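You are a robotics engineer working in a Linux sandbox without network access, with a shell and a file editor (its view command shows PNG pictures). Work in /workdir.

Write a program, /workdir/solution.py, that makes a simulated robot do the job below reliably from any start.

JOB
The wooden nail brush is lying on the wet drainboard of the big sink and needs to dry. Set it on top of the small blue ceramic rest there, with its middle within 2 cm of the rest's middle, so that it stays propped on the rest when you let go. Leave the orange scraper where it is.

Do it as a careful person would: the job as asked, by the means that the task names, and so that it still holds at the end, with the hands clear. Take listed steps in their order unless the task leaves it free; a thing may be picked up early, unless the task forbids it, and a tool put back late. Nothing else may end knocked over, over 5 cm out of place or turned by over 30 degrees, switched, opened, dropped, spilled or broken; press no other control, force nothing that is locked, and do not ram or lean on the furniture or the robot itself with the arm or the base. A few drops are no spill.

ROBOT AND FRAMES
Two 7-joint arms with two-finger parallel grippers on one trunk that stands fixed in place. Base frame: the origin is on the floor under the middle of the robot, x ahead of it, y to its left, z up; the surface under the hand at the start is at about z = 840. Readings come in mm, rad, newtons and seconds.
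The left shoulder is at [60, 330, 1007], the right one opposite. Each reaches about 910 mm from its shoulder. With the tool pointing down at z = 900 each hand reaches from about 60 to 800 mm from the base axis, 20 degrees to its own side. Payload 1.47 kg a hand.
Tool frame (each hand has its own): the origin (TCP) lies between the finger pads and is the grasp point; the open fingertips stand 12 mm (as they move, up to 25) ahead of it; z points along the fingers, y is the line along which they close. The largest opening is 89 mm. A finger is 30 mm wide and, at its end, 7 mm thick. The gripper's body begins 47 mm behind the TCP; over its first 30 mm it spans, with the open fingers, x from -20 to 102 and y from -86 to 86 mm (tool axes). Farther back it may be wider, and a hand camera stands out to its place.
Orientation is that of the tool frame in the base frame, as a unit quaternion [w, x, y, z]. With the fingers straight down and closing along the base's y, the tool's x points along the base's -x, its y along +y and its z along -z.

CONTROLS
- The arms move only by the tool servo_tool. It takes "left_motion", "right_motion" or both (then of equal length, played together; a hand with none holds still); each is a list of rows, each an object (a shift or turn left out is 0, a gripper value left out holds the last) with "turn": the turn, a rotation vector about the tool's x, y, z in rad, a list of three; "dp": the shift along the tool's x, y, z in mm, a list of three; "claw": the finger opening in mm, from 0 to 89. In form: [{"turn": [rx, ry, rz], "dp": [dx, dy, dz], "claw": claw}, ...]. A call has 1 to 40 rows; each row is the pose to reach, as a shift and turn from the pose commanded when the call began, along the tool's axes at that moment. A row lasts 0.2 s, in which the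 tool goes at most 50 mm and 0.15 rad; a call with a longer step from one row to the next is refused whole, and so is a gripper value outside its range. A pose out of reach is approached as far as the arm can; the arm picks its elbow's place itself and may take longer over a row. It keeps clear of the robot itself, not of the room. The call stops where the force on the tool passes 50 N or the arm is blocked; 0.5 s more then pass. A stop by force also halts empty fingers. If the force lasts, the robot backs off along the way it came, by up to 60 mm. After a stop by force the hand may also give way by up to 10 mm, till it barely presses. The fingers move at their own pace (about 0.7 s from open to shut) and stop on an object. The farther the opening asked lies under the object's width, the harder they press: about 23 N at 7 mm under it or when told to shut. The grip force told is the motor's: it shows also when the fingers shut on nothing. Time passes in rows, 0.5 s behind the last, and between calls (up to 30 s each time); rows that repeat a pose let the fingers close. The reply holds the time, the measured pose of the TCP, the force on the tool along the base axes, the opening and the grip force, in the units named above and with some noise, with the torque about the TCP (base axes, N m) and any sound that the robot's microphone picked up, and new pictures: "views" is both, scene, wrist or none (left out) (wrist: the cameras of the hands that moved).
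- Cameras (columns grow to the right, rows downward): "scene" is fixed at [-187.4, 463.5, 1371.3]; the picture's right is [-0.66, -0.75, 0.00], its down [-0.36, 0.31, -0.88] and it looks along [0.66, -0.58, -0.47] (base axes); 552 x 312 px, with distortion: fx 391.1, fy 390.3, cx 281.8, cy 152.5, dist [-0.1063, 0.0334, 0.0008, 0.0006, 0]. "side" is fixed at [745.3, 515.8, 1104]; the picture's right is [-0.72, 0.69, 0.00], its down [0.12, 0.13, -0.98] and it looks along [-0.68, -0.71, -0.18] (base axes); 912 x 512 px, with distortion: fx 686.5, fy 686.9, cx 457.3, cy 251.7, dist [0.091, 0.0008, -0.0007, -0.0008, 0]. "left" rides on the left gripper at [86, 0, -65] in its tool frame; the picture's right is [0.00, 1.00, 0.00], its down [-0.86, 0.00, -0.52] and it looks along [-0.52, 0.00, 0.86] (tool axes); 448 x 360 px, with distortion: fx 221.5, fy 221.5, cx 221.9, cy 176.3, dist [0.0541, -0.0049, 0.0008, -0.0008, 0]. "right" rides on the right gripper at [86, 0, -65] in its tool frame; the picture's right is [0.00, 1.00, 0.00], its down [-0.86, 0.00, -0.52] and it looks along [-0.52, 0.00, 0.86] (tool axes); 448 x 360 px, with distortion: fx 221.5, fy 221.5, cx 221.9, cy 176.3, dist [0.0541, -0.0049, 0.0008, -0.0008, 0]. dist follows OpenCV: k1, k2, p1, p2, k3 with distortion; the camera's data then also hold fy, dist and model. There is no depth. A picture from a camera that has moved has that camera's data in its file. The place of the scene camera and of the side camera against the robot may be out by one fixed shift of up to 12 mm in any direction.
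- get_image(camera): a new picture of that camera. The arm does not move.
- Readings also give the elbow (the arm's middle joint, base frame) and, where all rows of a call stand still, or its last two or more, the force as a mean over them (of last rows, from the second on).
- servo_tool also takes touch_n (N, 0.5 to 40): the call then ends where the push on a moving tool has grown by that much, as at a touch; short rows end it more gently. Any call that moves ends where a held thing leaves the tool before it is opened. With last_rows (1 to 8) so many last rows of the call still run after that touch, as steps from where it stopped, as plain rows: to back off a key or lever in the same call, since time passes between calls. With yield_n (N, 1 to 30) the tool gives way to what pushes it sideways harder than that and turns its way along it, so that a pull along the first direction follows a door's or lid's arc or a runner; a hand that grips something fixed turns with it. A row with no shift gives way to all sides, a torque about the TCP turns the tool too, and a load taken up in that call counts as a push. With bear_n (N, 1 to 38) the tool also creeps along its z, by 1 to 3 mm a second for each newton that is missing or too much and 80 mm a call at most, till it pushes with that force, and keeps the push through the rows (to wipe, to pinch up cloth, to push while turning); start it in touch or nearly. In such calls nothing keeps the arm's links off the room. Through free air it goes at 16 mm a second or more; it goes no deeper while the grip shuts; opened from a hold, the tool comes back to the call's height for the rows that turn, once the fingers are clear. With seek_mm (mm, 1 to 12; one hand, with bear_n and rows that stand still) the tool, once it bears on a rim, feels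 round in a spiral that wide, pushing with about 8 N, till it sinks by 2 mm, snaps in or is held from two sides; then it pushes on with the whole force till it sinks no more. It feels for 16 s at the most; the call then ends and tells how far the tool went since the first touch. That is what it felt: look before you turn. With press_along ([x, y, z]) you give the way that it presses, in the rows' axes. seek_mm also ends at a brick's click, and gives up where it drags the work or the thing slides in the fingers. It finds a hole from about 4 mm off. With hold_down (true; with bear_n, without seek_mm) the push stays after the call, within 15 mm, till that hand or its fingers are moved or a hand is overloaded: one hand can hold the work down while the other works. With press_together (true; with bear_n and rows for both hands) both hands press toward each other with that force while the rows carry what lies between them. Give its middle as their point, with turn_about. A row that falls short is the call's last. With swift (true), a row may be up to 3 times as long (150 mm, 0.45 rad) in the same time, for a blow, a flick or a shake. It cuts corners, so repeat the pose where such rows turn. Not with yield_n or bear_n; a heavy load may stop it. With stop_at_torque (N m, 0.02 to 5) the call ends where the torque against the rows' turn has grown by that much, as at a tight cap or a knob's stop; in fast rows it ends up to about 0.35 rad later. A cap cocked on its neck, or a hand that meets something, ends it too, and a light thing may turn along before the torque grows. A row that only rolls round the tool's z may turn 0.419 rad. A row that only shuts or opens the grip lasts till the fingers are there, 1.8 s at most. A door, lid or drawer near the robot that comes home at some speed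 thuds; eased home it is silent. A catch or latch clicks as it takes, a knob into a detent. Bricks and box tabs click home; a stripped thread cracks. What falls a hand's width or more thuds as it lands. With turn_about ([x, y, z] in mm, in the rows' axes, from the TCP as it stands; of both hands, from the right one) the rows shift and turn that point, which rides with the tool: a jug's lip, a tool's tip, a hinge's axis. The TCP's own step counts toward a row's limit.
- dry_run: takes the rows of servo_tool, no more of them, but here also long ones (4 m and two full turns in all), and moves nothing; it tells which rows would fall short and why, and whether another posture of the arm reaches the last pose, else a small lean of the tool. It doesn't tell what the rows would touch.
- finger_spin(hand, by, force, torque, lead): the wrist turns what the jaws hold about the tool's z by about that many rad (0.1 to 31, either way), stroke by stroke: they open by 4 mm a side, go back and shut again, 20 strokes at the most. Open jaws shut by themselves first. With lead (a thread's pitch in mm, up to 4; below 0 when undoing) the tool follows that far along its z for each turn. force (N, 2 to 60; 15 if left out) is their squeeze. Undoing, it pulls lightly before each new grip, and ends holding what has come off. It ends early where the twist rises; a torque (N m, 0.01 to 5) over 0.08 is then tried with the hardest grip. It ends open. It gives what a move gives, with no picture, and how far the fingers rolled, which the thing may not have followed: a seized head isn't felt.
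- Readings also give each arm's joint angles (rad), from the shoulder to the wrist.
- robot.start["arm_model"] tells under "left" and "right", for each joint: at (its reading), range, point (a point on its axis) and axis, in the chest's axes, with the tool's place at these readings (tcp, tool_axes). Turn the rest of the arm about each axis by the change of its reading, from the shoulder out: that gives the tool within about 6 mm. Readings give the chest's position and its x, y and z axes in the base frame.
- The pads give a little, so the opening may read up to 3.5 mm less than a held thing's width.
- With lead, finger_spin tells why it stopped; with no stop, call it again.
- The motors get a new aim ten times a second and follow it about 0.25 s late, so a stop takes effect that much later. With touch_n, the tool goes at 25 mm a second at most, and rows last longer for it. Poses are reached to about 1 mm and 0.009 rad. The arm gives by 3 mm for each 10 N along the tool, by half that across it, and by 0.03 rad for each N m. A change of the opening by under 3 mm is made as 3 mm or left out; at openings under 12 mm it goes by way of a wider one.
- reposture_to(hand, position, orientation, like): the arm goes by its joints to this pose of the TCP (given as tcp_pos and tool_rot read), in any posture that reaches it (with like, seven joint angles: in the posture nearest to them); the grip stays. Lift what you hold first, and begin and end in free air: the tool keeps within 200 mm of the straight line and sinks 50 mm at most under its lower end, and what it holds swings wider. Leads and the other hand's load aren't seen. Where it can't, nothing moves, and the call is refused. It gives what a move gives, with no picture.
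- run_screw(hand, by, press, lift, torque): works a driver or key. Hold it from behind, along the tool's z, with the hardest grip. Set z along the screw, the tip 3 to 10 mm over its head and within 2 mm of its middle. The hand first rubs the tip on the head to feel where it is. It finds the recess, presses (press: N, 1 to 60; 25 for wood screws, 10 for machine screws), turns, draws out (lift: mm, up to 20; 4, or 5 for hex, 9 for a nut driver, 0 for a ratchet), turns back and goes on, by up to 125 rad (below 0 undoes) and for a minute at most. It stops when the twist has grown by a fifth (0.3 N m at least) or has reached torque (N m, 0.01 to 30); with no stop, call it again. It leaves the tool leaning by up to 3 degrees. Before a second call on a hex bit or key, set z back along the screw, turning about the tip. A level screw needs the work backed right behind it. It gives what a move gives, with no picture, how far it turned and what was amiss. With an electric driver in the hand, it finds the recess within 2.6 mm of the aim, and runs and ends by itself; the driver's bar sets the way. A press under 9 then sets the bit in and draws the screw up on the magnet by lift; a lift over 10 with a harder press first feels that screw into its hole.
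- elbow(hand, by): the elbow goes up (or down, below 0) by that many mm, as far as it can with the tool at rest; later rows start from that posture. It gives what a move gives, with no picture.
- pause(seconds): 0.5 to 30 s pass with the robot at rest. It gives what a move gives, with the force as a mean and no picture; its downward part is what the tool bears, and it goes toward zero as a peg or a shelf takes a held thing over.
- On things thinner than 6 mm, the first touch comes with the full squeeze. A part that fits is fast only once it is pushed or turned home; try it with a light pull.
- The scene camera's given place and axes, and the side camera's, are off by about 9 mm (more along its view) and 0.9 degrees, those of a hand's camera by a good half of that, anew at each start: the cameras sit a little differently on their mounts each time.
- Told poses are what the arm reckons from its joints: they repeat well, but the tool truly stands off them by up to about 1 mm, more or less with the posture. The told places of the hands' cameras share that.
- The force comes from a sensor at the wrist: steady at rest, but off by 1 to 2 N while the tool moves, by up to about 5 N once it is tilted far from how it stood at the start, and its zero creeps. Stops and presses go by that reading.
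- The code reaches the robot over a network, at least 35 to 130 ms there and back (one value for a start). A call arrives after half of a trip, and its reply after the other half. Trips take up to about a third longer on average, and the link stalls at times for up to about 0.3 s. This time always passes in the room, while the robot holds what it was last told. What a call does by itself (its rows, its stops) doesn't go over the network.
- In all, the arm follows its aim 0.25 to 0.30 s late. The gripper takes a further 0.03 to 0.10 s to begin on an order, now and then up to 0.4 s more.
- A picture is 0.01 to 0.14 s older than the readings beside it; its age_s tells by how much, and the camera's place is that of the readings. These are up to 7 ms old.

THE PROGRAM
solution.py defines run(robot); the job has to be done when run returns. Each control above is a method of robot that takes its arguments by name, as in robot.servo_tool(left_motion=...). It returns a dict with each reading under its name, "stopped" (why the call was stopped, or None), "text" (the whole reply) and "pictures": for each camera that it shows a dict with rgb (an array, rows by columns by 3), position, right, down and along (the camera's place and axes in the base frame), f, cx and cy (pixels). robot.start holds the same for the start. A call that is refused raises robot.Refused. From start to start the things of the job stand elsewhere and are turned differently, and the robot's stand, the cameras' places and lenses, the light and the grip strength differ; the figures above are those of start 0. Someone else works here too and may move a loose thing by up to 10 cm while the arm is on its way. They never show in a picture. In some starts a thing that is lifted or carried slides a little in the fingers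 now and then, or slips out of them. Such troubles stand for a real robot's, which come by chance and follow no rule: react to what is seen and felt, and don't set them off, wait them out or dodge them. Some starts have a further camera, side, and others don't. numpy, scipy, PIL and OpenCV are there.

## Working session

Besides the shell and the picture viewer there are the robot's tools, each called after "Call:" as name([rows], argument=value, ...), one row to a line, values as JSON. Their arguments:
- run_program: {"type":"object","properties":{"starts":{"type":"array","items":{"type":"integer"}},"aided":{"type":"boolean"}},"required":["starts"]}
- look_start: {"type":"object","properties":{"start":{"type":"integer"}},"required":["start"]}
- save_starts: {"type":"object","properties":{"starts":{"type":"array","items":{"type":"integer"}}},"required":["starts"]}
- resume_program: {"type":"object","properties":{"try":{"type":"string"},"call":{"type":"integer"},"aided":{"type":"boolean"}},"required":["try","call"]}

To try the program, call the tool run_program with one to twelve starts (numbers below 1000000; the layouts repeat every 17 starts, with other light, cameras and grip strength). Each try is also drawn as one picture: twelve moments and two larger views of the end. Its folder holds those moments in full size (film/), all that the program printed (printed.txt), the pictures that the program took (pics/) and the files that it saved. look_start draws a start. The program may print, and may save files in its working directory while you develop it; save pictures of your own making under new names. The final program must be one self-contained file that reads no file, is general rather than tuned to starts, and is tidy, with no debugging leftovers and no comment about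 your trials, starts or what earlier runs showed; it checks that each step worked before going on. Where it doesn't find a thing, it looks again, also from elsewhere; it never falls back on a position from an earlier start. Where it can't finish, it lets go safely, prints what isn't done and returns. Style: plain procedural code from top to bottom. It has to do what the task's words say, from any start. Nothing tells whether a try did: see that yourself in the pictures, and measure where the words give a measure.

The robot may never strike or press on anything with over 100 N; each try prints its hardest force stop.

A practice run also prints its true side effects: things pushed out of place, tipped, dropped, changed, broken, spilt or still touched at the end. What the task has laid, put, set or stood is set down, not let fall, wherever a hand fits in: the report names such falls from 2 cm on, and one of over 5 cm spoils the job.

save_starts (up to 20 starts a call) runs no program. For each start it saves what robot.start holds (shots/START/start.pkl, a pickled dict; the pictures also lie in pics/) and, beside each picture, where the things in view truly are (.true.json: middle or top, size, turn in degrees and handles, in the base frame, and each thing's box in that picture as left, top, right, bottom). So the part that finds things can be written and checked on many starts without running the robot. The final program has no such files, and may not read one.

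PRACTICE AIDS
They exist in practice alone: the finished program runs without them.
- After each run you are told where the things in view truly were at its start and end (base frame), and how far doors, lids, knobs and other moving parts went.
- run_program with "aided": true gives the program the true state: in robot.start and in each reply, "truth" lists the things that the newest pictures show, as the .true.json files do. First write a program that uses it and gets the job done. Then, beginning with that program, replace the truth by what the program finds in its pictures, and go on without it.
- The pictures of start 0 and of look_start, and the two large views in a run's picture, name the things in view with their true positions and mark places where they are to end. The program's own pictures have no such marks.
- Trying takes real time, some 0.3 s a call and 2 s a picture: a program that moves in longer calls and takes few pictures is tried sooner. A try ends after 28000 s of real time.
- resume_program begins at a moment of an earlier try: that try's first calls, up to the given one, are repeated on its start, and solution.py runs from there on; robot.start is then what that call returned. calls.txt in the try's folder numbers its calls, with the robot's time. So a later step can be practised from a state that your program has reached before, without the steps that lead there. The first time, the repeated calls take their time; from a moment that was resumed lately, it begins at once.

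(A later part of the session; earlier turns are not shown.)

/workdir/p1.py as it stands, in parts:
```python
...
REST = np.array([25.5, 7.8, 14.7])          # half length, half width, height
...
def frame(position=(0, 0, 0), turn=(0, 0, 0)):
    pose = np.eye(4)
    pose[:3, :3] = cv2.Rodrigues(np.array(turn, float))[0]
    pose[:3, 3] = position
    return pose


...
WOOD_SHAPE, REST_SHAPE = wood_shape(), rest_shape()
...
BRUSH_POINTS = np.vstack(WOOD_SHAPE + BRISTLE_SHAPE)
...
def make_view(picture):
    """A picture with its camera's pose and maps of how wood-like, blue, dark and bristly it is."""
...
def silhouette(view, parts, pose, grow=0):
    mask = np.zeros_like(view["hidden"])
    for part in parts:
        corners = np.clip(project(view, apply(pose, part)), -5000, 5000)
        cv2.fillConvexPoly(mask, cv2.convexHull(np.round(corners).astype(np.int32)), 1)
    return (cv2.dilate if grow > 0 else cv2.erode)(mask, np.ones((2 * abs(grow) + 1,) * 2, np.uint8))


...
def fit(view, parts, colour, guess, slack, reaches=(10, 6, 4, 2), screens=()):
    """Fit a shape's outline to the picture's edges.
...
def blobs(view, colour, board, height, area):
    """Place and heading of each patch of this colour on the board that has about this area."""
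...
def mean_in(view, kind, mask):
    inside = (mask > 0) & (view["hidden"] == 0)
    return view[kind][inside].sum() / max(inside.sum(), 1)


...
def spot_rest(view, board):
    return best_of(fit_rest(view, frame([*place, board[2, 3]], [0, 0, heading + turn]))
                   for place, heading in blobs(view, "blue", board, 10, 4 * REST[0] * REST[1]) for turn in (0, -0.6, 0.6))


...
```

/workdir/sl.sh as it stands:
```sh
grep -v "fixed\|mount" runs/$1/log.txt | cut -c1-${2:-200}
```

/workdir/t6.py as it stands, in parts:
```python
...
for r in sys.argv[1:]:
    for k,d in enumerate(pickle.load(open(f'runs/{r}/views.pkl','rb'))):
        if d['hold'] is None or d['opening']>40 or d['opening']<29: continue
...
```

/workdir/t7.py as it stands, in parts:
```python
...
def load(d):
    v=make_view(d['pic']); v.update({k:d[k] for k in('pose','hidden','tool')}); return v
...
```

Call:
run_program(starts=[56,32,100,134,73,90,71,80,82,75,77,67], aided=true)

```text
start 56: the program ran to its end; ended at 306 s after 281 calls; force stops 0; side effects: none; picture: runs/023_start56/film.png
truly, at the start (base frame, mm): nail brush middle [284.0, 230.0, 857.0], turned 180.0 degrees; chopstick rest middle [309.0, 167.0, 847.0], turned 4.0 degrees; dough scraper middle [570.0, 212.0, 841.0], turned 180.0 degrees
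truly, at the end (base frame, mm): nail brush middle [312.0, 167.0, 872.0], turned -179.0 degrees; chopstick rest middle [312.0, 169.0, 847.0], turned 2.0 degrees; dough scraper middle [570.0, 212.0, 841.0], turned 180.0 degrees
The rest is not in sight; looking for it.
The rest is not in sight; looking for it.
The rest is not in sight; looking for it.
The rest is not in sight; looking for it.
The rest is not in sight; looking for it.
The rest is not in sight; looking for it.
Setting the brush down again.
The rest is not in sight; looking for it.
The rest is not in sight; looking for it.
The rest is not in sight; looking for it.
The rest is not in sight; looking for it.
The rest is not in sight; looking for it.
Setting the brush down again.
The rest is not in sight; looking for it.
The rest is not in sight; looking for it.
The rest is not in sight; looking for it.
The rest is not in sight; looking for it.
The rest is not in sight; looking for it.
The rest is not in sight; looking for it.
Setting the brush down again.
The rest is not in sight; looking for it.
The rest is not in sight; looking for it.
The rest is not in sight; looking for it.
The rest is not in sight; looking for it.
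The rest is not in sight; looking for it.
The rest is not in sight; looking for it.
Setting the brush down again.
The rest is not in sight; looking for it.
The rest is not in sight; looking for it.
The brush lies on the rest.

start 32: the program ran to its end; ended at 117 s after 75 calls; force stops 0; side effects: none; picture: runs/023_start32/film.png
truly, at the start (base frame, mm): nail brush middle [350.0, -95.0, 857.0], turned 180.0 degrees; chopstick rest middle [819.0, -94.0, 847.0], turned -115.0 degrees; dough scraper middle [728.0, 20.0, 841.0], turned 180.0 degrees
truly, at the end (base frame, mm): nail brush middle [818.0, -95.0, 872.0], turned -165.0 degrees; chopstick rest middle [819.0, -95.0, 847.0], turned -115.0 degrees; dough scraper middle [728.0, 20.0, 841.0], turned 180.0 degrees; hand sink hot tap middle [944.0, -450.0, 952.0], turned to 0.0 degrees (shut 0.0, open 80.0)
truly, parts that move: hand sink hot tap turns from 0 (shut) to 80 (open) degrees: 0 at the start, 0 to 0 on the way, 0 at the end
The brush has slipped out of the fingers; looking for it.
The brush has slipped out of the fingers; looking for it.
The brush lies on the rest.

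start 100: the program ran to its end; ended at 65 s after 34 calls; force stops 0; side effects: none; picture: runs/023_start100/film.png
truly, at the start (base frame, mm): nail brush middle [350.0, -95.0, 857.0], turned 180.0 degrees; chopstick rest middle [819.0, -94.0, 847.0], turned -115.0 degrees; dough scraper middle [728.0, 20.0, 841.0], turned 180.0 degrees
truly, at the end (base frame, mm): nail brush middle [819.0, -95.0, 872.0], turned -165.0 degrees; chopstick rest middle [819.0, -94.0, 847.0], turned -115.0 degrees; dough scraper middle [728.0, 20.0, 841.0], turned 180.0 degrees; hand sink hot tap middle [944.0, -450.0, 952.0], turned to 0.0 degrees (shut 0.0, open 80.0)
truly, parts that move: hand sink hot tap turns from 0 (shut) to 80 (open) degrees: 0 at the start, 0 to 0 on the way, 0 at the end
The brush lies on the rest.

start 134: the program ran to its end; ended at 64 s after 34 calls; force stops 0; side effects: none; picture: runs/023_start134/film.png
truly, at the start (base frame, mm): nail brush middle [350.0, -95.0, 857.0], turned 180.0 degrees; chopstick rest middle [819.0, -94.0, 847.0], turned -115.0 degrees
truly, at the end (base frame, mm): nail brush middle [816.0, -96.0, 872.0], turned -135.0 degrees; chopstick rest middle [819.0, -94.0, 847.0], turned -115.0 degrees; dough scraper middle [728.0, 20.0, 841.0], turned 180.0 degrees; hand sink hot tap middle [944.0, -450.0, 952.0], turned to 0.0 degrees (shut 0.0, open 80.0)
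truly, parts that move: hand sink hot tap turns from 0 (shut) to 80 (open) degrees: 0 at the start, 0 to 0 on the way, 0 at the end
The brush lies on the rest.

start 73: the program ran to its end; ended at 53 s after 39 calls; force stops 0; side effects: none; picture: runs/023_start73/film.png
truly, at the start (base frame, mm): nail brush middle [284.0, 230.0, 857.0], turned 180.0 degrees; chopstick rest middle [309.0, 167.0, 847.0], turned 4.0 degrees; dough scraper middle [570.0, 212.0, 841.0], turned 180.0 degrees
truly, at the end (base frame, mm): nail brush middle [309.0, 167.0, 872.0], turned -176.0 degrees; chopstick rest middle [309.0, 167.0, 847.0], turned 4.0 degrees; dough scraper middle [570.0, 212.0, 841.0], turned 180.0 degrees
The brush lies on the rest.

start 90: the program ran to its end; ended at 50 s after 32 calls; force stops 0; side effects: none; picture: runs/023_start90/film.png
truly, at the start (base frame, mm): nail brush middle [284.0, 230.0, 857.0], turned 180.0 degrees; chopstick rest middle [309.0, 167.0, 847.0], turned 4.0 degrees; dough scraper middle [570.0, 212.0, 841.0], turned 180.0 degrees
truly, at the end (base frame, mm): nail brush middle [309.0, 167.0, 872.0], turned -177.0 degrees; chopstick rest middle [309.0, 167.0, 847.0], turned 4.0 degrees; dough scraper middle [570.0, 212.0, 841.0], turned 180.0 degrees
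The brush lies on the rest.

start 71: the program ran to its end; ended at 67 s after 39 calls; force stops 0; side effects: none; picture: runs/023_start71/film.png
truly, at the start (base frame, mm): nail brush middle [509.0, 35.0, 857.0], turned 180.0 degrees; chopstick rest middle [294.0, -130.0, 847.0], turned -79.0 degrees; dough scraper middle [570.0, 144.0, 841.0], turned 180.0 degrees
truly, at the end (base frame, mm): nail brush middle [292.0, -124.0, 872.0], turned -179.0 degrees; chopstick rest middle [294.0, -130.0, 847.0], turned -79.0 degrees; dough scraper middle [570.0, 144.0, 841.0], turned 180.0 degrees
Things are not where they were, or the way to the brush is blocked; planning anew.
The brush lies on the rest.

start 80: the program ran to its end; ended at 55 s after 32 calls; force stops 0; side effects: none; picture: runs/023_start80/film.png
truly, at the start (base frame, mm): nail brush middle [337.0, -1.0, 857.0], turned 180.0 degrees; chopstick rest middle [386.0, -187.0, 847.0], turned 6.0 degrees; dough scraper middle [481.0, -30.0, 841.0], turned 180.0 degrees
truly, at the end (base frame, mm): nail brush middle [384.0, -184.0, 872.0], turned 166.0 degrees; chopstick rest middle [387.0, -188.0, 847.0], turned 6.0 degrees; dough scraper middle [481.0, -30.0, 841.0], turned 180.0 degrees
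The brush lies on the rest.

start 82: the program ran to its end; ended at 117 s after 87 calls; force stops 0; side effects: none; picture: runs/023_start82/film.png
truly, at the start (base frame, mm): nail brush middle [537.0, 110.0, 857.0], turned 135.0 degrees; chopstick rest middle [501.0, -132.0, 847.0], turned 75.0 degrees
truly, at the end (base frame, mm): nail brush middle [503.0, -124.0, 872.0], turned 125.0 degrees; chopstick rest middle [501.0, -132.0, 847.0], turned 75.0 degrees; dough scraper middle [797.0, -9.0, 841.0], turned 135.0 degrees; hand soap pump middle [529.0, -790.0, 1254.0], slid to -0.0 (shut 0.0, open 16.0); hand sink hot tap middle [632.0, -703.0, 952.0], turned to 0.0 degrees (shut 0.0, open 80.0)
truly, parts that move: hand soap pump slides from 0 (shut) to 16 (open) mm: -0 at the start, -0 to -0 on the way, -0 at the end; hand sink hot tap turns from 0 (shut) to 80 (open) degrees: 0 at the start, 0 to 0 on the way, 0 at the end
The rest is not in sight; looking for it.
The rest is not in sight; looking for it.
The rest is not in sight; looking for it.
The rest is not in sight; looking for it.
The rest is not in sight; looking for it.
The rest is not in sight; looking for it.
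Setting the brush down again.
The brush lies on the rest.

start 75: the program ran to its end; ended at 63 s after 33 calls; force stops 0; side effects: none; picture: runs/023_start75/film.png
truly, at the start (base frame, mm): nail brush middle [524.0, 145.0, 857.0], turned -180.0 degrees; chopstick rest middle [525.0, -126.0, 847.0], turned -1.0 degrees; dough scraper middle [581.0, -30.0, 841.0], turned 180.0 degrees
truly, at the end (base frame, mm): nail brush middle [525.0, -127.0, 872.0], turned 180.0 degrees; chopstick rest middle [525.0, -126.0, 847.0], turned -1.0 degrees; dough scraper middle [581.0, -30.0, 841.0], turned 180.0 degrees
truly, parts that move: sanitize bay drain poppet slides from 0 (shut) to 22 (open) mm: -0 at the start, -0 to -0 on the way, -0 at the end
The brush lies on the rest.

start 77: the program ran to its end; ended at 92 s after 58 calls; force stops 0; side effects: none; picture: runs/023_start77/film.png
truly, at the start (base frame, mm): nail brush middle [659.0, -110.0, 857.0], turned 180.0 degrees; chopstick rest middle [428.0, -145.0, 847.0], turned -36.0 degrees; dough scraper middle [683.0, -30.0, 841.0], turned 180.0 degrees
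truly, at the end (base frame, mm): nail brush middle [428.0, -145.0, 872.0], turned 145.0 degrees; chopstick rest middle [428.0, -145.0, 847.0], turned -36.0 degrees; dough scraper middle [683.0, -30.0, 841.0], turned 180.0 degrees
Things are not where they were, or the way to the brush is blocked; planning anew.
The rest is not in sight; looking for it.
The rest is not in sight; looking for it.
The brush lies on the rest.

start 67: the program ran to its end; ended at 81 s after 53 calls; force stops 0; side effects: none; picture: runs/023_start67/film.png
truly, at the start (base frame, mm): nail brush middle [428.0, 181.0, 857.0], turned 180.0 degrees; chopstick rest middle [377.0, 64.0, 847.0], turned -104.0 degrees; dough scraper middle [570.0, -74.0, 841.0], turned 180.0 degrees
truly, at the end (base frame, mm): nail brush middle [376.0, 63.0, 872.0], turned -105.0 degrees; chopstick rest middle [376.0, 63.0, 847.0], turned -104.0 degrees; dough scraper middle [570.0, -74.0, 841.0], turned 180.0 degrees
truly, parts that move: sanitize bay drain poppet slides from 0 (shut) to 22 (open) mm: -0 at the start, -0 to -0 on the way, -0 at the end
The brush has slipped out of the fingers; looking for it.
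The brush lies on the rest.
```

```bash
cd /workdir && sh sl.sh 023_start56 170 | head -36; sh sl.sh 023_start82 170 | sed -n 14,30p; cat > t11.py <<'E'
exec(open('p1.py').read())
import pickle,sys
np.set_printoptions(suppress=True)
ims=[]
for r in sys.argv[1:]:
    n=0
    for k,d in enumerate(pickle.load(open(f'runs/{r}/views.pkl','rb'))):
        t=[x for x in d['truth'] or [] if x['name']=='chopstick rest']
        if d['hold'] is None or d['opening']>40 or not t or n>=3: continue
        t=t[0]; c=np.array(t['centre'],float); c[2]=840
        if not 55<norm((d['tool'][:3,3]-c)[:2])<110 or d['tool'][2,3]<890: continue
        v=make_view(d['pic']); v.update({k:d[k] for k in('pose','hidden','tool')})
        v['hidden']=v['hidden']|silhouette(v,[BRUSH_POINTS],d['tool']@d['hold'],1)
        p,q=spot_rest(v,d['board'])
        if q>0.6: continue
        n+=1; g=frame(c,[0,0,np.radians(t['yaw'])]); pp,s,u=fit(v,REST_SHAPE,'blue',g,(30,30,.5,.1,.1,40))
        print(r,k,'q %.2f'%q,'from truth: sight %.2f support %.2f blue %.2f'%(s,u,mean_in(v,'blue',silhouette(v,REST_SHAPE,pp))),np.round(pp[:3,3]-c,1),'blobs',len(blobs(v,'blue',d['board'],10,4*REST[0]*REST[1])))
        im=d['pic']['rgb'][...,::-1].copy(); cv2.drawContours(im,cv2.findContours(silhouette(v,REST_SHAPE,g),0,1)[0],-1,(0,255,0),1)
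        ims.append(np.vstack([im,np.repeat((v['blue']*255*(1-.6*v['hidden'])).astype(np.uint8)[...,None],3,2)[::2,::1]]))
ims=ims[:8]; ims+=[ims[0]*0]*(8-len(ims))
cv2.imwrite('v/t11.png',cv2.resize(np.vstack([np.hstack(ims[:4]),np.hstack(ims[4:])]),None,fx=.85,fy=.85))
E
python3 t11.py 023_start56 023_start82 023_start77
```

```text
    board [231.5 277. ] 0.3 0.34
    spot_brush hand [540.1 249.3 857.6] h5.1 roll-1.2 pitch3.6 ERR [256.1  19.3   0.6] 5.1 truetilt 0 q0.53
    spot_brush hand [282.1 229.1 873. ] h-2.7 roll78.2 pitch9.0 ERR [-1.9 -0.9 16. ] -2.7 truetilt 0 q0.29
    spot_rest hand None q0.00
    spot_rest hand [308.7 166.8 840. ] h4.3 roll-0.0 pitch-0.0 ERR [-0.3 -0.2  0.3] 0.3 truetilt 0 q0.92
    board [231.5 277. ] 0.3 0.35
    spot_brush hand None q0.00
    spot_rest hand [309.4 167.3 839.9] h3.9 roll0.0 pitch-0.0 ERR [0.4 0.3 0.2] -0.1 truetilt 0 q0.82
    unreachable [309.36 167.33 885.63   0.07  -0.  ]
[11.1] get_ready ('right', array([266.52, 235.7 , 871.37,  -3.25,  -0.  ]), array([ 0. ,  0. , 14.3]))
    spot_brush hand [282.1 229.4 855.5] h0.3 roll-0.1 pitch-1.5 ERR [-1.9 -0.6 -1.5] 0.3 truetilt 0 q0.82
    spot_rest hand [308.6 164.7 839.9] h-0.8 roll-0.0 pitch-0.0 ERR [-0.4 -2.3  0.2] -4.8 truetilt 0 q0.66
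    spot_brush hand [283.  229.9 856.4] h0.6 roll-0.1 pitch-0.7 ERR [-1.  -0.1 -0.6] 0.6 truetilt 0 q0.93
    spot_rest hand None q0.00
    follow [283.7 230.4 856.8] h0.5 roll-0.4 pitch-0.6 ERR [-0.3  0.4 -0.2] 0.5 truetilt 0
    spot_rest hand None q0.00
    hold True [ 0.2 -0.4 14.1] pitch 0.8 w 35.7 [283.3 230.8 856.3] h1.3 roll-0.0 pitch-0.9 ERR [-0.7  0.8 -0.7] 0.3 truetilt 0
[35.4] pick_up True
[35.4] choose_placing (array([308.94, 166.88, 885.45,  -3.07,   0.01]), 'room', array([48.4]), 'off', array([-0. ,  0. , 31.4]), 'phi', 0)
    route [[283.0, 230.0, 901.0], [275.0, 223.0, 901.0]]
[39.2] carry True [274.6  222.6  901.4   -3.07   0.01]
    hold True [ 0.5 -0.3 13.7] pitch 0.7 w 35.7 [275.1 223.2 887.3] h4.5 roll-0.0 pitch-0.3 ERR [-0.9  0.2 -0.7] 0.5 truetilt 1
    spot_rest hand None q0.00
The rest is not in sight; looking for it.
[40.0] choose_placing (array([308.7 , 166.98, 885.06,  -3.07,   0.01]), 'room', array([48.4]), 'off', array([-0. ,  0. , 31.4]), 'phi', 0)
    route [[274.0, 223.0, 901.0], [275.0, 223.0, 901.0]]
[41.5] carry True [275.6  223.2  901.    -3.08   0.02]
    hold True [ 0.6 -0.3 13.7] pitch 0.7 w 35.7 [276.3 223.7 887.3] h4.5 roll0.0 pitch0.3 ERR [-0.7  0.7 -0.7] 0.5 truetilt 1
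    spot_rest hand None q0.00
The rest is not in sight; looking for it.
[42.3] choose_placing (array([308.6 , 166.99, 885.03,  -3.07,   0.01]), 'room', array([48.4]), 'off', array([-0. ,  0. , 31.4]), 'phi', 0)
    route [[276.0, 223.0, 901.0], [283.0, 107.0, 901.0]]
[44.9] carry True [283.   107.6  901.4   -3.07   0.01]
    hold True [ 0.4 -0.3 13.7] pitch 0.7 w 35.7 [283.7 108.1 887.6] h4.6 roll-0.6 pitch0.0 ERR [-0.3  0.1 -0.4] 0.6 truetilt 1
    spot_rest hand None q0.00
The rest is not in sight; looking for it.
    follow [537.8 110.  857.2] h-44.8 roll0.1 pitch0.1 ERR [0.8 0.  0.2] 0.2 truetilt 0
    spot_rest hand None q0.00
    hold True [-0.7 -0.1 14.3] pitch 0.4 w 35.5 [537.7 110.6 856.7] h-45.0 roll0.0 pitch-0.4 ERR [-0.3 -0.4 -0.3] 0.0 truetilt 0
[36.0] pick_up True
[36.0] choose_placing (array([ 502.96, -121.25,  885.64,    2.37,    0.01]), 'room', array([5.2]), 'off', array([ 9. ,  0. , 31.4]), 'phi', 60)
    route [[538.0, 110.0, 902.0], [488.0, -62.0, 902.0]]
[41.4] carry True [487.8  -62.7  899.7    2.37   0.01]
    hold True [-0.8 -0.  14.4] pitch 0.4 w 35.5 [487.5 -61.7 885.5] h-43.7 roll0.3 pitch0.0 ERR [-0.5  0.3 -0.5] 0.3 truetilt 1
    spot_rest hand None q0.00
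The rest is not in sight; looking for it.
[42.2] choose_placing (array([ 503.08, -121.29,  885.71,    2.37,    0.01]), 'room', array([5.2]), 'off', array([ 9. ,  0. , 31.4]), 'phi', 60)
    route [[488.0, -62.0, 902.0], [489.0, -62.0, 902.0]]
[43.7] carry True [488.3  -62.2  901.6    2.37   0.01]
    hold True [-0.8  0.1 14.2] pitch 0.2 w 35.5 [487.7 -61.8 887.3] h-43.5 roll-0.2 pitch0.1 ERR [-0.3  0.2 -0.7] 0.5 truetilt 0
    spot_rest hand None q0.00
The rest is not in sight; looking for it.
[44.5] choose_placing (array([ 503.17, -121.19,  885.59,    2.37,    0.  ]), 'room', array([5.3]), 'off', array([ 9. ,  0. , 31.4]), 'phi', 60)
023_start56 7 q 0.00 from truth: sight 1.00 support 0.35 blue 0.25 [-0.5 -3.6  0. ] blobs 1
023_start56 8 q 0.00 from truth: sight 1.00 support 0.33 blue 0.24 [-0.3 -3.6  0. ] blobs 1
023_start56 9 q 0.00 from truth: sight 1.00 support 0.54 blue 0.56 [-0.9 -1.2 -0.5] blobs 1
023_start82 7 q 0.00 from truth: sight 1.00 support 0.51 blue 0.78 [ 1.1 -0.3 -0.3] blobs 1
023_start82 8 q 0.00 from truth: sight 1.00 support 0.50 blue 0.77 [ 1.5 -0.2 -0.3] blobs 1
023_start82 9 q 0.00 from truth: sight 1.00 support 0.39 blue 0.51 [ 1.  -0.4 -0.4] blobs 1
023_start77 9 q 0.00 from truth: sight 1.00 support 0.28 blue 0.40 [-2.8  4.1  0.3] blobs 1
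023_start77 10 q 0.00 from truth: sight 1.00 support 0.36 blue 0.47 [-3.1  4.6  0.3] blobs 1
023_start77 11 q 0.48 from truth: sight 0.67 support 0.79 blue 0.94 [-0.4 -0.1 -0.7] blobs 1
```

View /workdir/v/t11.png

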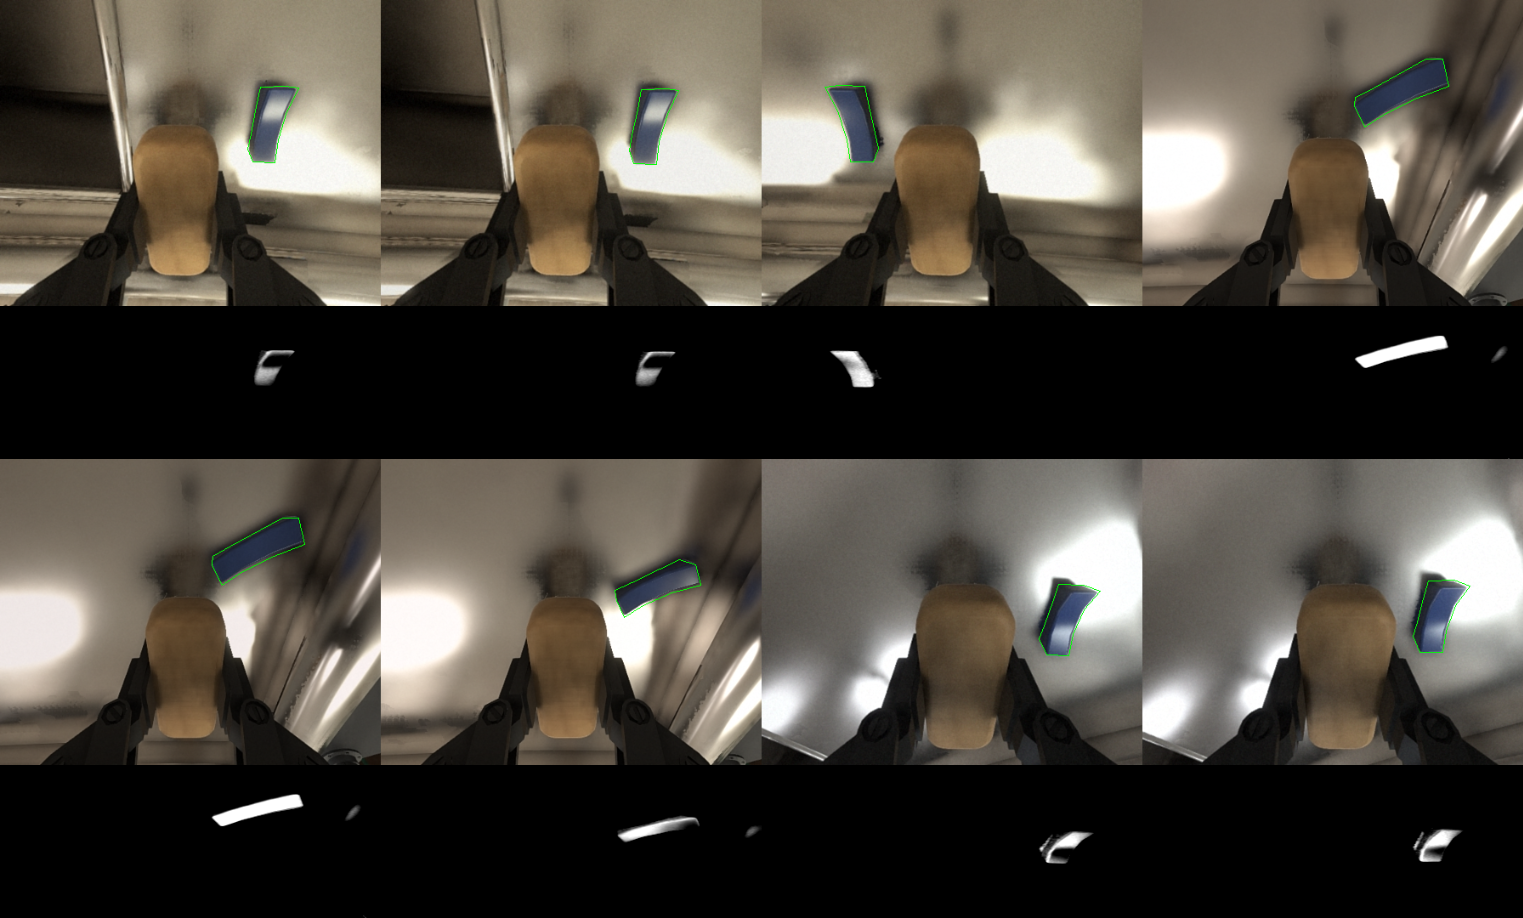

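```bash
cd /workdir && cat p1.py
```

```text
"""Set the wooden nail brush on the blue ceramic rest on the drainboard.

Lengths are in mm and angles in rad. Poses are 4 x 4 matrices. A "station" of a hand is
[x, y, z, heading, lean]: the TCP's place, the turn about the vertical, and the lean about
the closing line that raises the hand camera.
"""
import itertools

import cv2
import numpy as np
from numpy.linalg import inv, norm
from scipy.ndimage import map_coordinates
from scipy.optimize import least_squares
from scipy.spatial.transform import Rotation

# The drainboard's frame lies at the basin's near corner: x to the back, y into the basin.
BOARD_Z = 840.0
BASIN_LENGTH = 594.0
FRONT_RIM, SIDE_RIM, BACKSPLASH = -19.0, -390.0, 660.0
RIM_HEIGHT, RIM_RADIUS = 60.0, 26.0

# The brush's frame lies in its middle, z from the bristles to the wood. The rest's lies under its middle.
BRUSH = np.array([47.6, 18.0, 16.7])        # half sizes
WOOD = np.array([47.6, 18.0, 9.6])
REST = np.array([25.5, 7.8, 14.7])          # half length, half width, height
LIES = (0.0, np.pi, 1.45, -1.45)            # the brush's roll on its bristles, its back and its sides

OPEN, GRIP = 89.0, 26.0
PAD = 13.0                  # from the TCP to the part of the pads that takes the wood
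SHOULDER = {"left": (60, 330, 1007), "right": (60, -330, 1007)}
OTHER = {"left": "right", "right": "left"}
LOOK_HEIGHT = 120.0         # of the empty hand over its grasp, for looking and travelling
CARRY_HEIGHT = 16.0         # of the carried brush over its place on the rest
# Offsets from the rest, along and across the hand's heading, at which the camera sees it past the held brush.
VIEW_OFFSETS = ((68, 0), (55, 40), (55, -40), (30, 58), (30, -58), (0, 72), (0, -72))


# ---------------------------------------------------------------- geometry

def frame(position=(0, 0, 0), turn=(0, 0, 0)):
    pose = np.eye(4)
    pose[:3, :3] = cv2.Rodrigues(np.array(turn, float))[0]
    pose[:3, 3] = position
    return pose


def apply(pose, points):
    return np.asarray(points, float) @ pose[:3, :3].T + pose[:3, 3]


def heading_of(pose):
    return np.arctan2(pose[1, 0], pose[0, 0])


def roll_of(pose):
    return np.arctan2(pose[2, 1], pose[2, 2])


def on_its_side(brush):
    return abs(brush[2, 2]) < 0.7


def on_its_back(brush):
    return brush[2, 2] < -0.7


def half_height(brush):
    return BRUSH[1] if on_its_side(brush) else BRUSH[2]


def nearest(angle, to, period):
    return to + (angle - to + period / 2) % period - period / 2


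def ramp(value, zero, one):
    return np.clip((value - zero) / (one - zero), 0, 1)


def box(xs, ys, zs):
    return np.array(list(itertools.product(xs, ys, zs)), float)


def wood_shape():
    """A shape is a list of convex parts, each given by its corners."""
    corner, edge = 12.5, 3.2
    around, up = np.meshgrid(np.radians(np.arange(7.5, 360, 15)), np.radians([-90, -45, -1, 1, 45, 90]))
    radius = corner - edge + edge * np.cos(up)
    rounding = np.stack([radius * np.cos(around), radius * np.sin(around), edge * np.sin(up)], -1).reshape(-1, 3)
    return [rounding + np.sign(rounding) * (WOOD - [corner, corner, edge]) + BRUSH - WOOD]


def rest_shape():
    sides = (-REST[1], REST[1])
    parts = [box((-10, 10), sides, (0, 9.6))]
    for s in (-1, 1):
        parts.append(np.vstack([box([10 * s], sides, (0, 9.6)), box([23 * s], sides, [0]),
                                box([REST[0] * s], sides, [REST[2] - 0.5])]))
    return parts


def fingertip(opening):
    """How far the fingertips stand ahead of the TCP."""
    return np.interp(opening, [36, 45, 60, 75, 89], [24.0, 23.3, 20.8, 17.0, 11.5])


def finger_shape(opening):
    tip, parts = fingertip(opening), []
    for s in (-1, 1):
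        y = s * (opening / 2 + np.array([0.2, 1.7, 8.0, 10.7]))
        parts += [box((-14.9, 13.3), y[[0, 2]], (tip - 50, tip - 0.2)),
                  box((-15.0, 14.4), y[[1, 2]], (tip - 50, tip)),
                  box((-15.0, 12.3), y[[1, 3]], (tip - 50, tip - 14.7))]
    return parts


WOOD_SHAPE, REST_SHAPE = wood_shape(), rest_shape()
BRISTLE_SHAPE = [box((-40, 40), (-13.5, 13.5), (-BRUSH[2], BRUSH[2] - 2 * WOOD[2]))]
BRUSH_POINTS = np.vstack(WOOD_SHAPE + BRISTLE_SHAPE)


# ---------------------------------------------------------------- pictures

def make_view(picture):
    """A picture with its camera's pose and maps of how wood-like, blue, dark and bristly it is."""
    view = {key: picture[key] for key in ("f", "cx", "cy")}
    view["fy"], view["dist"] = picture.get("fy", picture["f"]), picture.get("dist", np.zeros(5))
    axes = np.array([picture["right"], picture["down"], picture["along"]], float).T
    view["pose"] = frame(picture["position"], Rotation.from_matrix(axes).as_rotvec())
    view["image"] = cv2.GaussianBlur(picture["rgb"].astype(np.float32), (0, 0), 0.7)
    log = np.log(view["image"] + 8)
    red, yellow, light = log[..., 0] - log[..., 1], log[..., 1] - log[..., 2], view["image"].mean(-1)
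    steel = (light >= np.percentile(light, 45)) & (light < 240) & (abs(red) < 0.2) & (abs(yellow) < 0.25)
    if steel.sum() < 100:
        steel = light >= 0
    red, yellow = red - np.median(red[steel]), yellow - np.median(yellow[steel])
    view["light"] = light = light / (np.median(light[steel]) + 1)
    not_orange = ramp(red, 0.42, 0.32) * ramp(red + yellow, 0.85, 0.70)
    view["wood"] = ramp(yellow, 0.10, 0.22) * not_orange * ramp(light, 0.10, 0.20)
    view["blue"] = ramp(-red - yellow, 0.25, 0.65) * ramp(light, 0.10, 0.20)
    view["dark"] = ramp(light, 0.55, 0.33)
    smooth = cv2.GaussianBlur(light, (0, 0), 1.5)
    rough = cv2.GaussianBlur(abs(light - smooth) / (smooth + 0.2), (0, 0), 1.5)
    view["bristly"] = ramp(rough, 0.02, 0.04) * ramp(cv2.GaussianBlur(view["wood"], (0, 0), 1.5), 0.98, 0.85)
    view["hidden"] = np.zeros(light.shape, np.uint8)
    return view


def project(view, points):
    """Pixels of points given in the base frame."""
    local = (points - view["pose"][:3, 3]) @ view["pose"][:3, :3]
    depth = np.maximum(local[..., 2], 5.0)
    x, y = local[..., 0] / depth, local[..., 1] / depth
    k1, k2, p1, p2, k3 = view["dist"]
    r = np.minimum(x * x + y * y, 2.0)
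    gain = 1 + r * (k1 + r * (k2 + r * k3))
    u = x * gain + 2 * p1 * x * y + p2 * (r + 2 * x * x)
    v = y * gain + 2 * p2 * x * y + p1 * (r + 2 * y * y)
    return np.stack([view["f"] * u + view["cx"], view["fy"] * v + view["cy"]], -1)


def onto_level(view, pixels, z):
    """Where the rays through these pixels meet the level z."""
    lens = np.array([[view["f"], 0, view["cx"]], [0, view["fy"], view["cy"]], [0, 0, 1]])
    flat = cv2.undistortPoints(pixels.astype(float)[:, None], lens, np.array(view["dist"], float))[:, 0]
    rays = np.c_[flat, np.ones(len(flat))] @ view["pose"][:3, :3].T
    origin = view["pose"][:3, 3]
    return origin + rays * (z - origin[2]) / np.minimum(rays[:, 2:], -0.01)


def sample(image, pixels, outside=0):
    return map_coordinates(image, [pixels[..., 1], pixels[..., 0]], order=1, cval=outside, output=np.float32)


def silhouette(view, parts, pose, grow=0):
    mask = np.zeros_like(view["hidden"])
    for part in parts:
        corners = np.clip(project(view, apply(pose, part)), -5000, 5000)
        cv2.fillConvexPoly(mask, cv2.convexHull(np.round(corners).astype(np.int32)), 1)
    return (cv2.dilate if grow > 0 else cv2.erode)(mask, np.ones((2 * abs(grow) + 1,) * 2, np.uint8))


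def outline(view, parts, screens, pose):
    """Points of a shape (in its own frame) on its outline in the picture, and the outward normals.

    screens: further parts that only hide the shape.
    """
    rings = []
    for part in [*parts, *screens]:
        corners = project(view, apply(pose, part))
        order = cv2.convexHull(corners.astype(np.float32), returnPoints=False)[:, 0]
        along = np.roll(corners[order], -1, 0) - corners[order]
        length = norm(along, axis=1) + 1e-9
        rings.append((part[order], corners[order], length, along[:, ::-1] * [1, -1] / length[:, None]))
    points, normals = [], []
    for k, (corners, _, length, out) in enumerate(rings[:len(parts)]):
        ends = np.cumsum(length)
        way = np.linspace(0, ends[-1], int(np.clip(ends[-1] / 2, 24, 200)), endpoint=False)
        side = np.searchsorted(ends, way)
        back = ((ends[side] - way) / length[side])[:, None]
        own = corners[side] * back + np.roll(corners, -1, 0)[side] * (1 - back)
        beyond = project(view, apply(pose, own)) + out[side]
        free = np.ones(len(own), bool)
        for _, pixels, _, other in rings[:k] + rings[k + 1:]:
            free &= (beyond @ other.T - (pixels * other).sum(1)).max(1) > 0
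        points.append(own[free])
        normals.append(out[side][free])
    return np.vstack(points), np.vstack(normals)


def find_edges(view, colour, pixels, normals, reach):
    """Along each normal, the sharpest edge at which the colour ends, and whether there is one."""
    steps = np.arange(-reach - 2, reach + 2.1, 0.5)
    rays = pixels[:, None] + steps[:, None] * normals[:, None]
    like = sample(view[colour], rays)
    shade = np.stack([sample(view["image"][..., c], rays) for c in range(3)], -1)
    slope = norm(shade[:, 5:-3] - shade[:, 3:-5], axis=2)
    blocked = sample(view["hidden"], rays, outside=1) > 0
    score = slope * ramp(like[:, :-8] - like[:, 8:], 0.2, 0.6) * ~(blocked[:, :-8] | blocked[:, 8:])
    row, best = np.arange(len(score)), np.clip(score.argmax(1), 1, score.shape[1] - 2)
    before, peak, after = (slope[row, best + k] for k in (-1, 0, 1))
    fine = np.clip(0.5 * (after - before) / np.maximum(2 * peak - before - after, 1e-3), -1, 1)
    found = (score[row, best] > 4) & ~blocked[:, len(steps) // 2]
    return pixels + (steps[4:-4][best] + 0.5 * fine)[:, None] * normals, found


def fit(view, parts, colour, guess, slack, reaches=(10, 6, 4, 2), screens=()):
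    """Fit a shape's outline to the picture's edges.

    slack: how far the guess may be out along (mm) and about (degrees) its own axes.
    Returns the pose, the share of the outline in sight, and the share of that which lies on edges.
    """
    unit = np.r_[slack[:3], np.radians(slack[3:])]
    change = np.zeros(6)

    def moved(change):
        return guess @ frame(*np.split(change * unit, 2))

    def misfit(change, points, normals, edges, scale):
        gap = ((project(view, apply(moved(change), points)) - edges) * normals).sum(1) / scale
        return np.r_[0.6 * np.sign(gap) * np.sqrt(np.log1p(gap ** 2)), change]

    for reach in reaches:
        points, normals = outline(view, parts, screens, moved(change))
        pixels = project(view, apply(moved(change), points))
        edges, found = find_edges(view, colour, pixels, normals, reach)
        if found.sum() < 8:
            return moved(change), 0.0, 0.0
        change = least_squares(misfit, change, max_nfev=15,
                               args=(points[found], normals[found], edges[found], max(0.7, reach / 4))).x
    pixels = project(view, apply(moved(change), points))
    in_sight = sample(view["hidden"], pixels + 2 * normals, outside=1) == 0
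    on_edge = found & (abs(((pixels - edges) * normals).sum(1)) < 1.5)
    return moved(change), in_sight.mean(), (on_edge & in_sight).sum() / max(in_sight.sum(), 1)


def fit_mount(view, tool, mount, opening):
    """The camera's pose in the tool frame, from where it sees the fingers, and how well they fit."""
    camera = tool @ mount
    view = dict(view, pose=camera)
    fingers = [apply(inv(mount), part) for part in finger_shape(opening)]
    view["hidden"] = silhouette(view, [box((-30, 30), (-80, 80), (-36, -24))], tool)
    fits = [fit(view, fingers, "dark", camera @ frame([0, 0, ahead]), (5, 5, 6, 0.7, 0.7, 0.7), (24, 14, 8, 4, 2))
            for ahead in (0, -8, 8)]
    seen, _, support = max(fits, key=lambda result: result[2])
    return mount @ inv(seen) @ camera, support


def find_board(views):
    """The drainboard's frame, from the dark basin beside it, and the contrast of the basin's edges."""
    cell, corner = 2.0, np.array([-100.0, -900.0])
    grid = np.stack(np.meshgrid(corner[0] + cell * np.arange(700), corner[1] + cell * np.arange(900), [BOARD_Z],
                                indexing="ij"), -1)[:, :, 0]
    total, count = np.zeros(grid.shape[:2]), np.zeros(grid.shape[:2])
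    for view in views:
        pixels = project(view, grid)
        seen = sample(view["hidden"], pixels, outside=1) == 0
        total += seen * np.log(np.clip(sample(view["light"], pixels), 0.2, 1.2))
        count += seen
    top = np.pad(np.where(count > 0, total / np.maximum(count, 1), np.nan), 1, constant_values=np.nan)

    def brightness(places, points):
        cos, sin = np.cos(places[:, 2:]), np.sin(places[:, 2:])
        x = places[:, :1] + cos * points[:, 0] - sin * points[:, 1]
        y = places[:, 1:2] + sin * points[:, 0] + cos * points[:, 1]
        return top[np.clip((x - corner[0]) / cell + 1.5, 0, top.shape[0] - 1).astype(int),
                   np.clip((y - corner[1]) / cell + 1.5, 0, top.shape[1] - 1).astype(int)]

    long_side, short_side = np.linspace(20, BASIN_LENGTH - 20, 20), np.linspace(20, 240, 8)
    edge = np.vstack([box(long_side, [0], [0]), box((0, BASIN_LENGTH), short_side, [0])])[:, :2]
    inward = np.array([[0, 1]] * 20 + [[1, 0]] * 8 + [[-1, 0]] * 8)
    middle = box(long_side[::4], (-300, -180, -60), [0])[:, :2]
    best = np.array([350.0, 200.0, 0.0])
    for step, turn, counts in ((12, 3, (25, 40, 25)), (4, 1, (5, 5, 4)), (1.5, 0.3, (4, 4, 4))):
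        places = best + box(*(np.arange(-n, n + 1) for n in counts)) * [step, step, np.radians(turn)]
        band = inward * (step + 1.5)
        contrast = np.nansum(np.clip(brightness(places, edge - band) - brightness(places, edge + band), -0.8, 0.8), 1)
        score = contrast + np.nansum(np.minimum(brightness(places, middle) + 0.4, 0), 1)
        best = places[score.argmax()]
    return frame([best[0], best[1], BOARD_Z], [0, 0, best[2]]), contrast[score.argmax()] / len(edge)


def on_board(board, point, margin=0.0):
    x, y, _ = apply(inv(board), point)
    return FRONT_RIM + margin < x < BACKSPLASH - margin and SIDE_RIM + margin < y < -margin


def blobs(view, colour, board, height, area):
    """Place and heading of each patch of this colour on the board that has about this area."""
    mask = ((view[colour] > 0.5) & (view["hidden"] == 0)).astype(np.uint8)
    for step in (cv2.MORPH_CLOSE, cv2.MORPH_OPEN):
        mask = cv2.morphologyEx(mask, step, np.ones((3, 3), np.uint8))
    found = []
    for contour in cv2.findContours(mask, cv2.RETR_EXTERNAL, cv2.CHAIN_APPROX_NONE)[0]:
        if len(contour) < 16:
            continue
        flat = onto_level(view, contour[:, 0], board[2, 3] + height)[:, :2].astype(np.float32)
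        moments = cv2.moments(cv2.convexHull(flat))
        if 0.2 * area < moments["m00"] < 4 * area:
            place = np.array([moments["m10"], moments["m01"]]) / moments["m00"]
            if on_board(board, [*place, 0], -10):
                found.append((place, 0.5 * np.arctan2(2 * moments["mu11"], moments["mu20"] - moments["mu02"])))
    return found


def mean_in(view, kind, mask):
    inside = (mask > 0) & (view["hidden"] == 0)
    return view[kind][inside].sum() / max(inside.sum(), 1)


def fit_rest(view, guess):
    """The rest's pose near a guess, and how well it matches the picture (0 to 1)."""
    pose, in_sight, support = fit(view, REST_SHAPE, "blue", guess, (30, 30, 0.5, 0.1, 0.1, 40))
    good = in_sight > 0.45 and support > 0.55 and mean_in(view, "blue", silhouette(view, REST_SHAPE, pose)) > 0.5
    return pose, good * in_sight * support


def fit_brush(view, guess, slack, full_sight=1.0):
    """The brush's pose near a guess, and how well it matches the picture (about 1 at best).

    slack: along, across and up (mm), and in roll, pitch and heading (degrees).
    full_sight: the share of the outline that counts as the whole brush being in sight.
    """
    slack = np.array(slack)[[0, 2, 1, 3, 5, 4]] if on_its_side(guess) else slack
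    bristles_in_front = bool(apply(inv(guess), view["pose"][:3, 3])[2] < -BRUSH[2])
    pose, in_sight, support = fit(view, WOOD_SHAPE, "wood", guess, slack, screens=BRISTLE_SHAPE * bristles_in_front)
    wood, core, around = (silhouette(view, WOOD_SHAPE, pose, grow) for grow in (0, -4, 3))
    bristles = silhouette(view, BRISTLE_SHAPE, pose)
    front, in_sight = bristles * bristles_in_front, min(in_sight / full_sight, 1.0)
    if in_sight < 0.45 or support < 0.55 or mean_in(view, "wood", wood > front) < 0.6:
        return pose, 0.0
    bristles, core = (bristles > around) | (front > 0), core > front
    texture = (bristles.sum() * (2 * mean_in(view, "bristly", bristles) - 1) - core.sum() * mean_in(view, "bristly", core))
    strayed = ((pose[2, 3] - guess[2, 3]) / 30) ** 2 + (nearest(roll_of(pose) - roll_of(guess), 0, 2 * np.pi) / 0.6) ** 2
    return pose, in_sight * support * (1 + 0.4 * texture / wood.sum()) / (1 + strayed)


def best_of(fits, enough=0.9):
    """The best pose and its quality; earlier fits win ties. The pose is None if no fit is good."""
    best = None, 0.0
    for pose, quality in fits:
        if quality > best[1] + 0.03:
            best = pose, quality
        if quality > enough:
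            break
    return best


def follow_brush(view, guesses, slack=(6, 6, 3, 4, 8, 6)):
    """The pose of a brush between the fingers, which hide much of it, or None."""
    return best_of(fit_brush(view, guess, slack, full_sight=0.3) for guess in guesses)[0]


def spot_rest(view, board):
    return best_of(fit_rest(view, frame([*place, board[2, 3]], [0, 0, heading + turn]))
                   for place, heading in blobs(view, "blue", board, 10, 4 * REST[0] * REST[1]) for turn in (0, -0.6, 0.6))


def spot_brush(view, board):
    """The brush may lie on the board or on the rest, any side up; in doubt it stands on the board."""
    fits = []
    for lie, support, turn in itertools.product(LIES, (0, REST[2]), (0, -0.4, 0.4)):
        height = support + BRUSH[2] + (BRUSH[2] - WOOD[2]) * np.cos(lie)
        for place, heading in blobs(view, "wood", board, height + 3, 4 * WOOD[0] * WOOD[1]):
            wood = frame([*place, board[2, 3] + height], [0, 0, heading + turn]) @ frame(turn=[lie, 0, 0])
            pose, quality = fit_brush(view, wood @ frame(WOOD - BRUSH), (30, 8, 8, 4, 6, 20))
            fits.append((pose, quality * (0.88 if lie else 1) * (0.95 if support else 1)))
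    return best_of(fits, enough=np.inf)


SPOT = {"brush": spot_brush, "rest": spot_rest}
```

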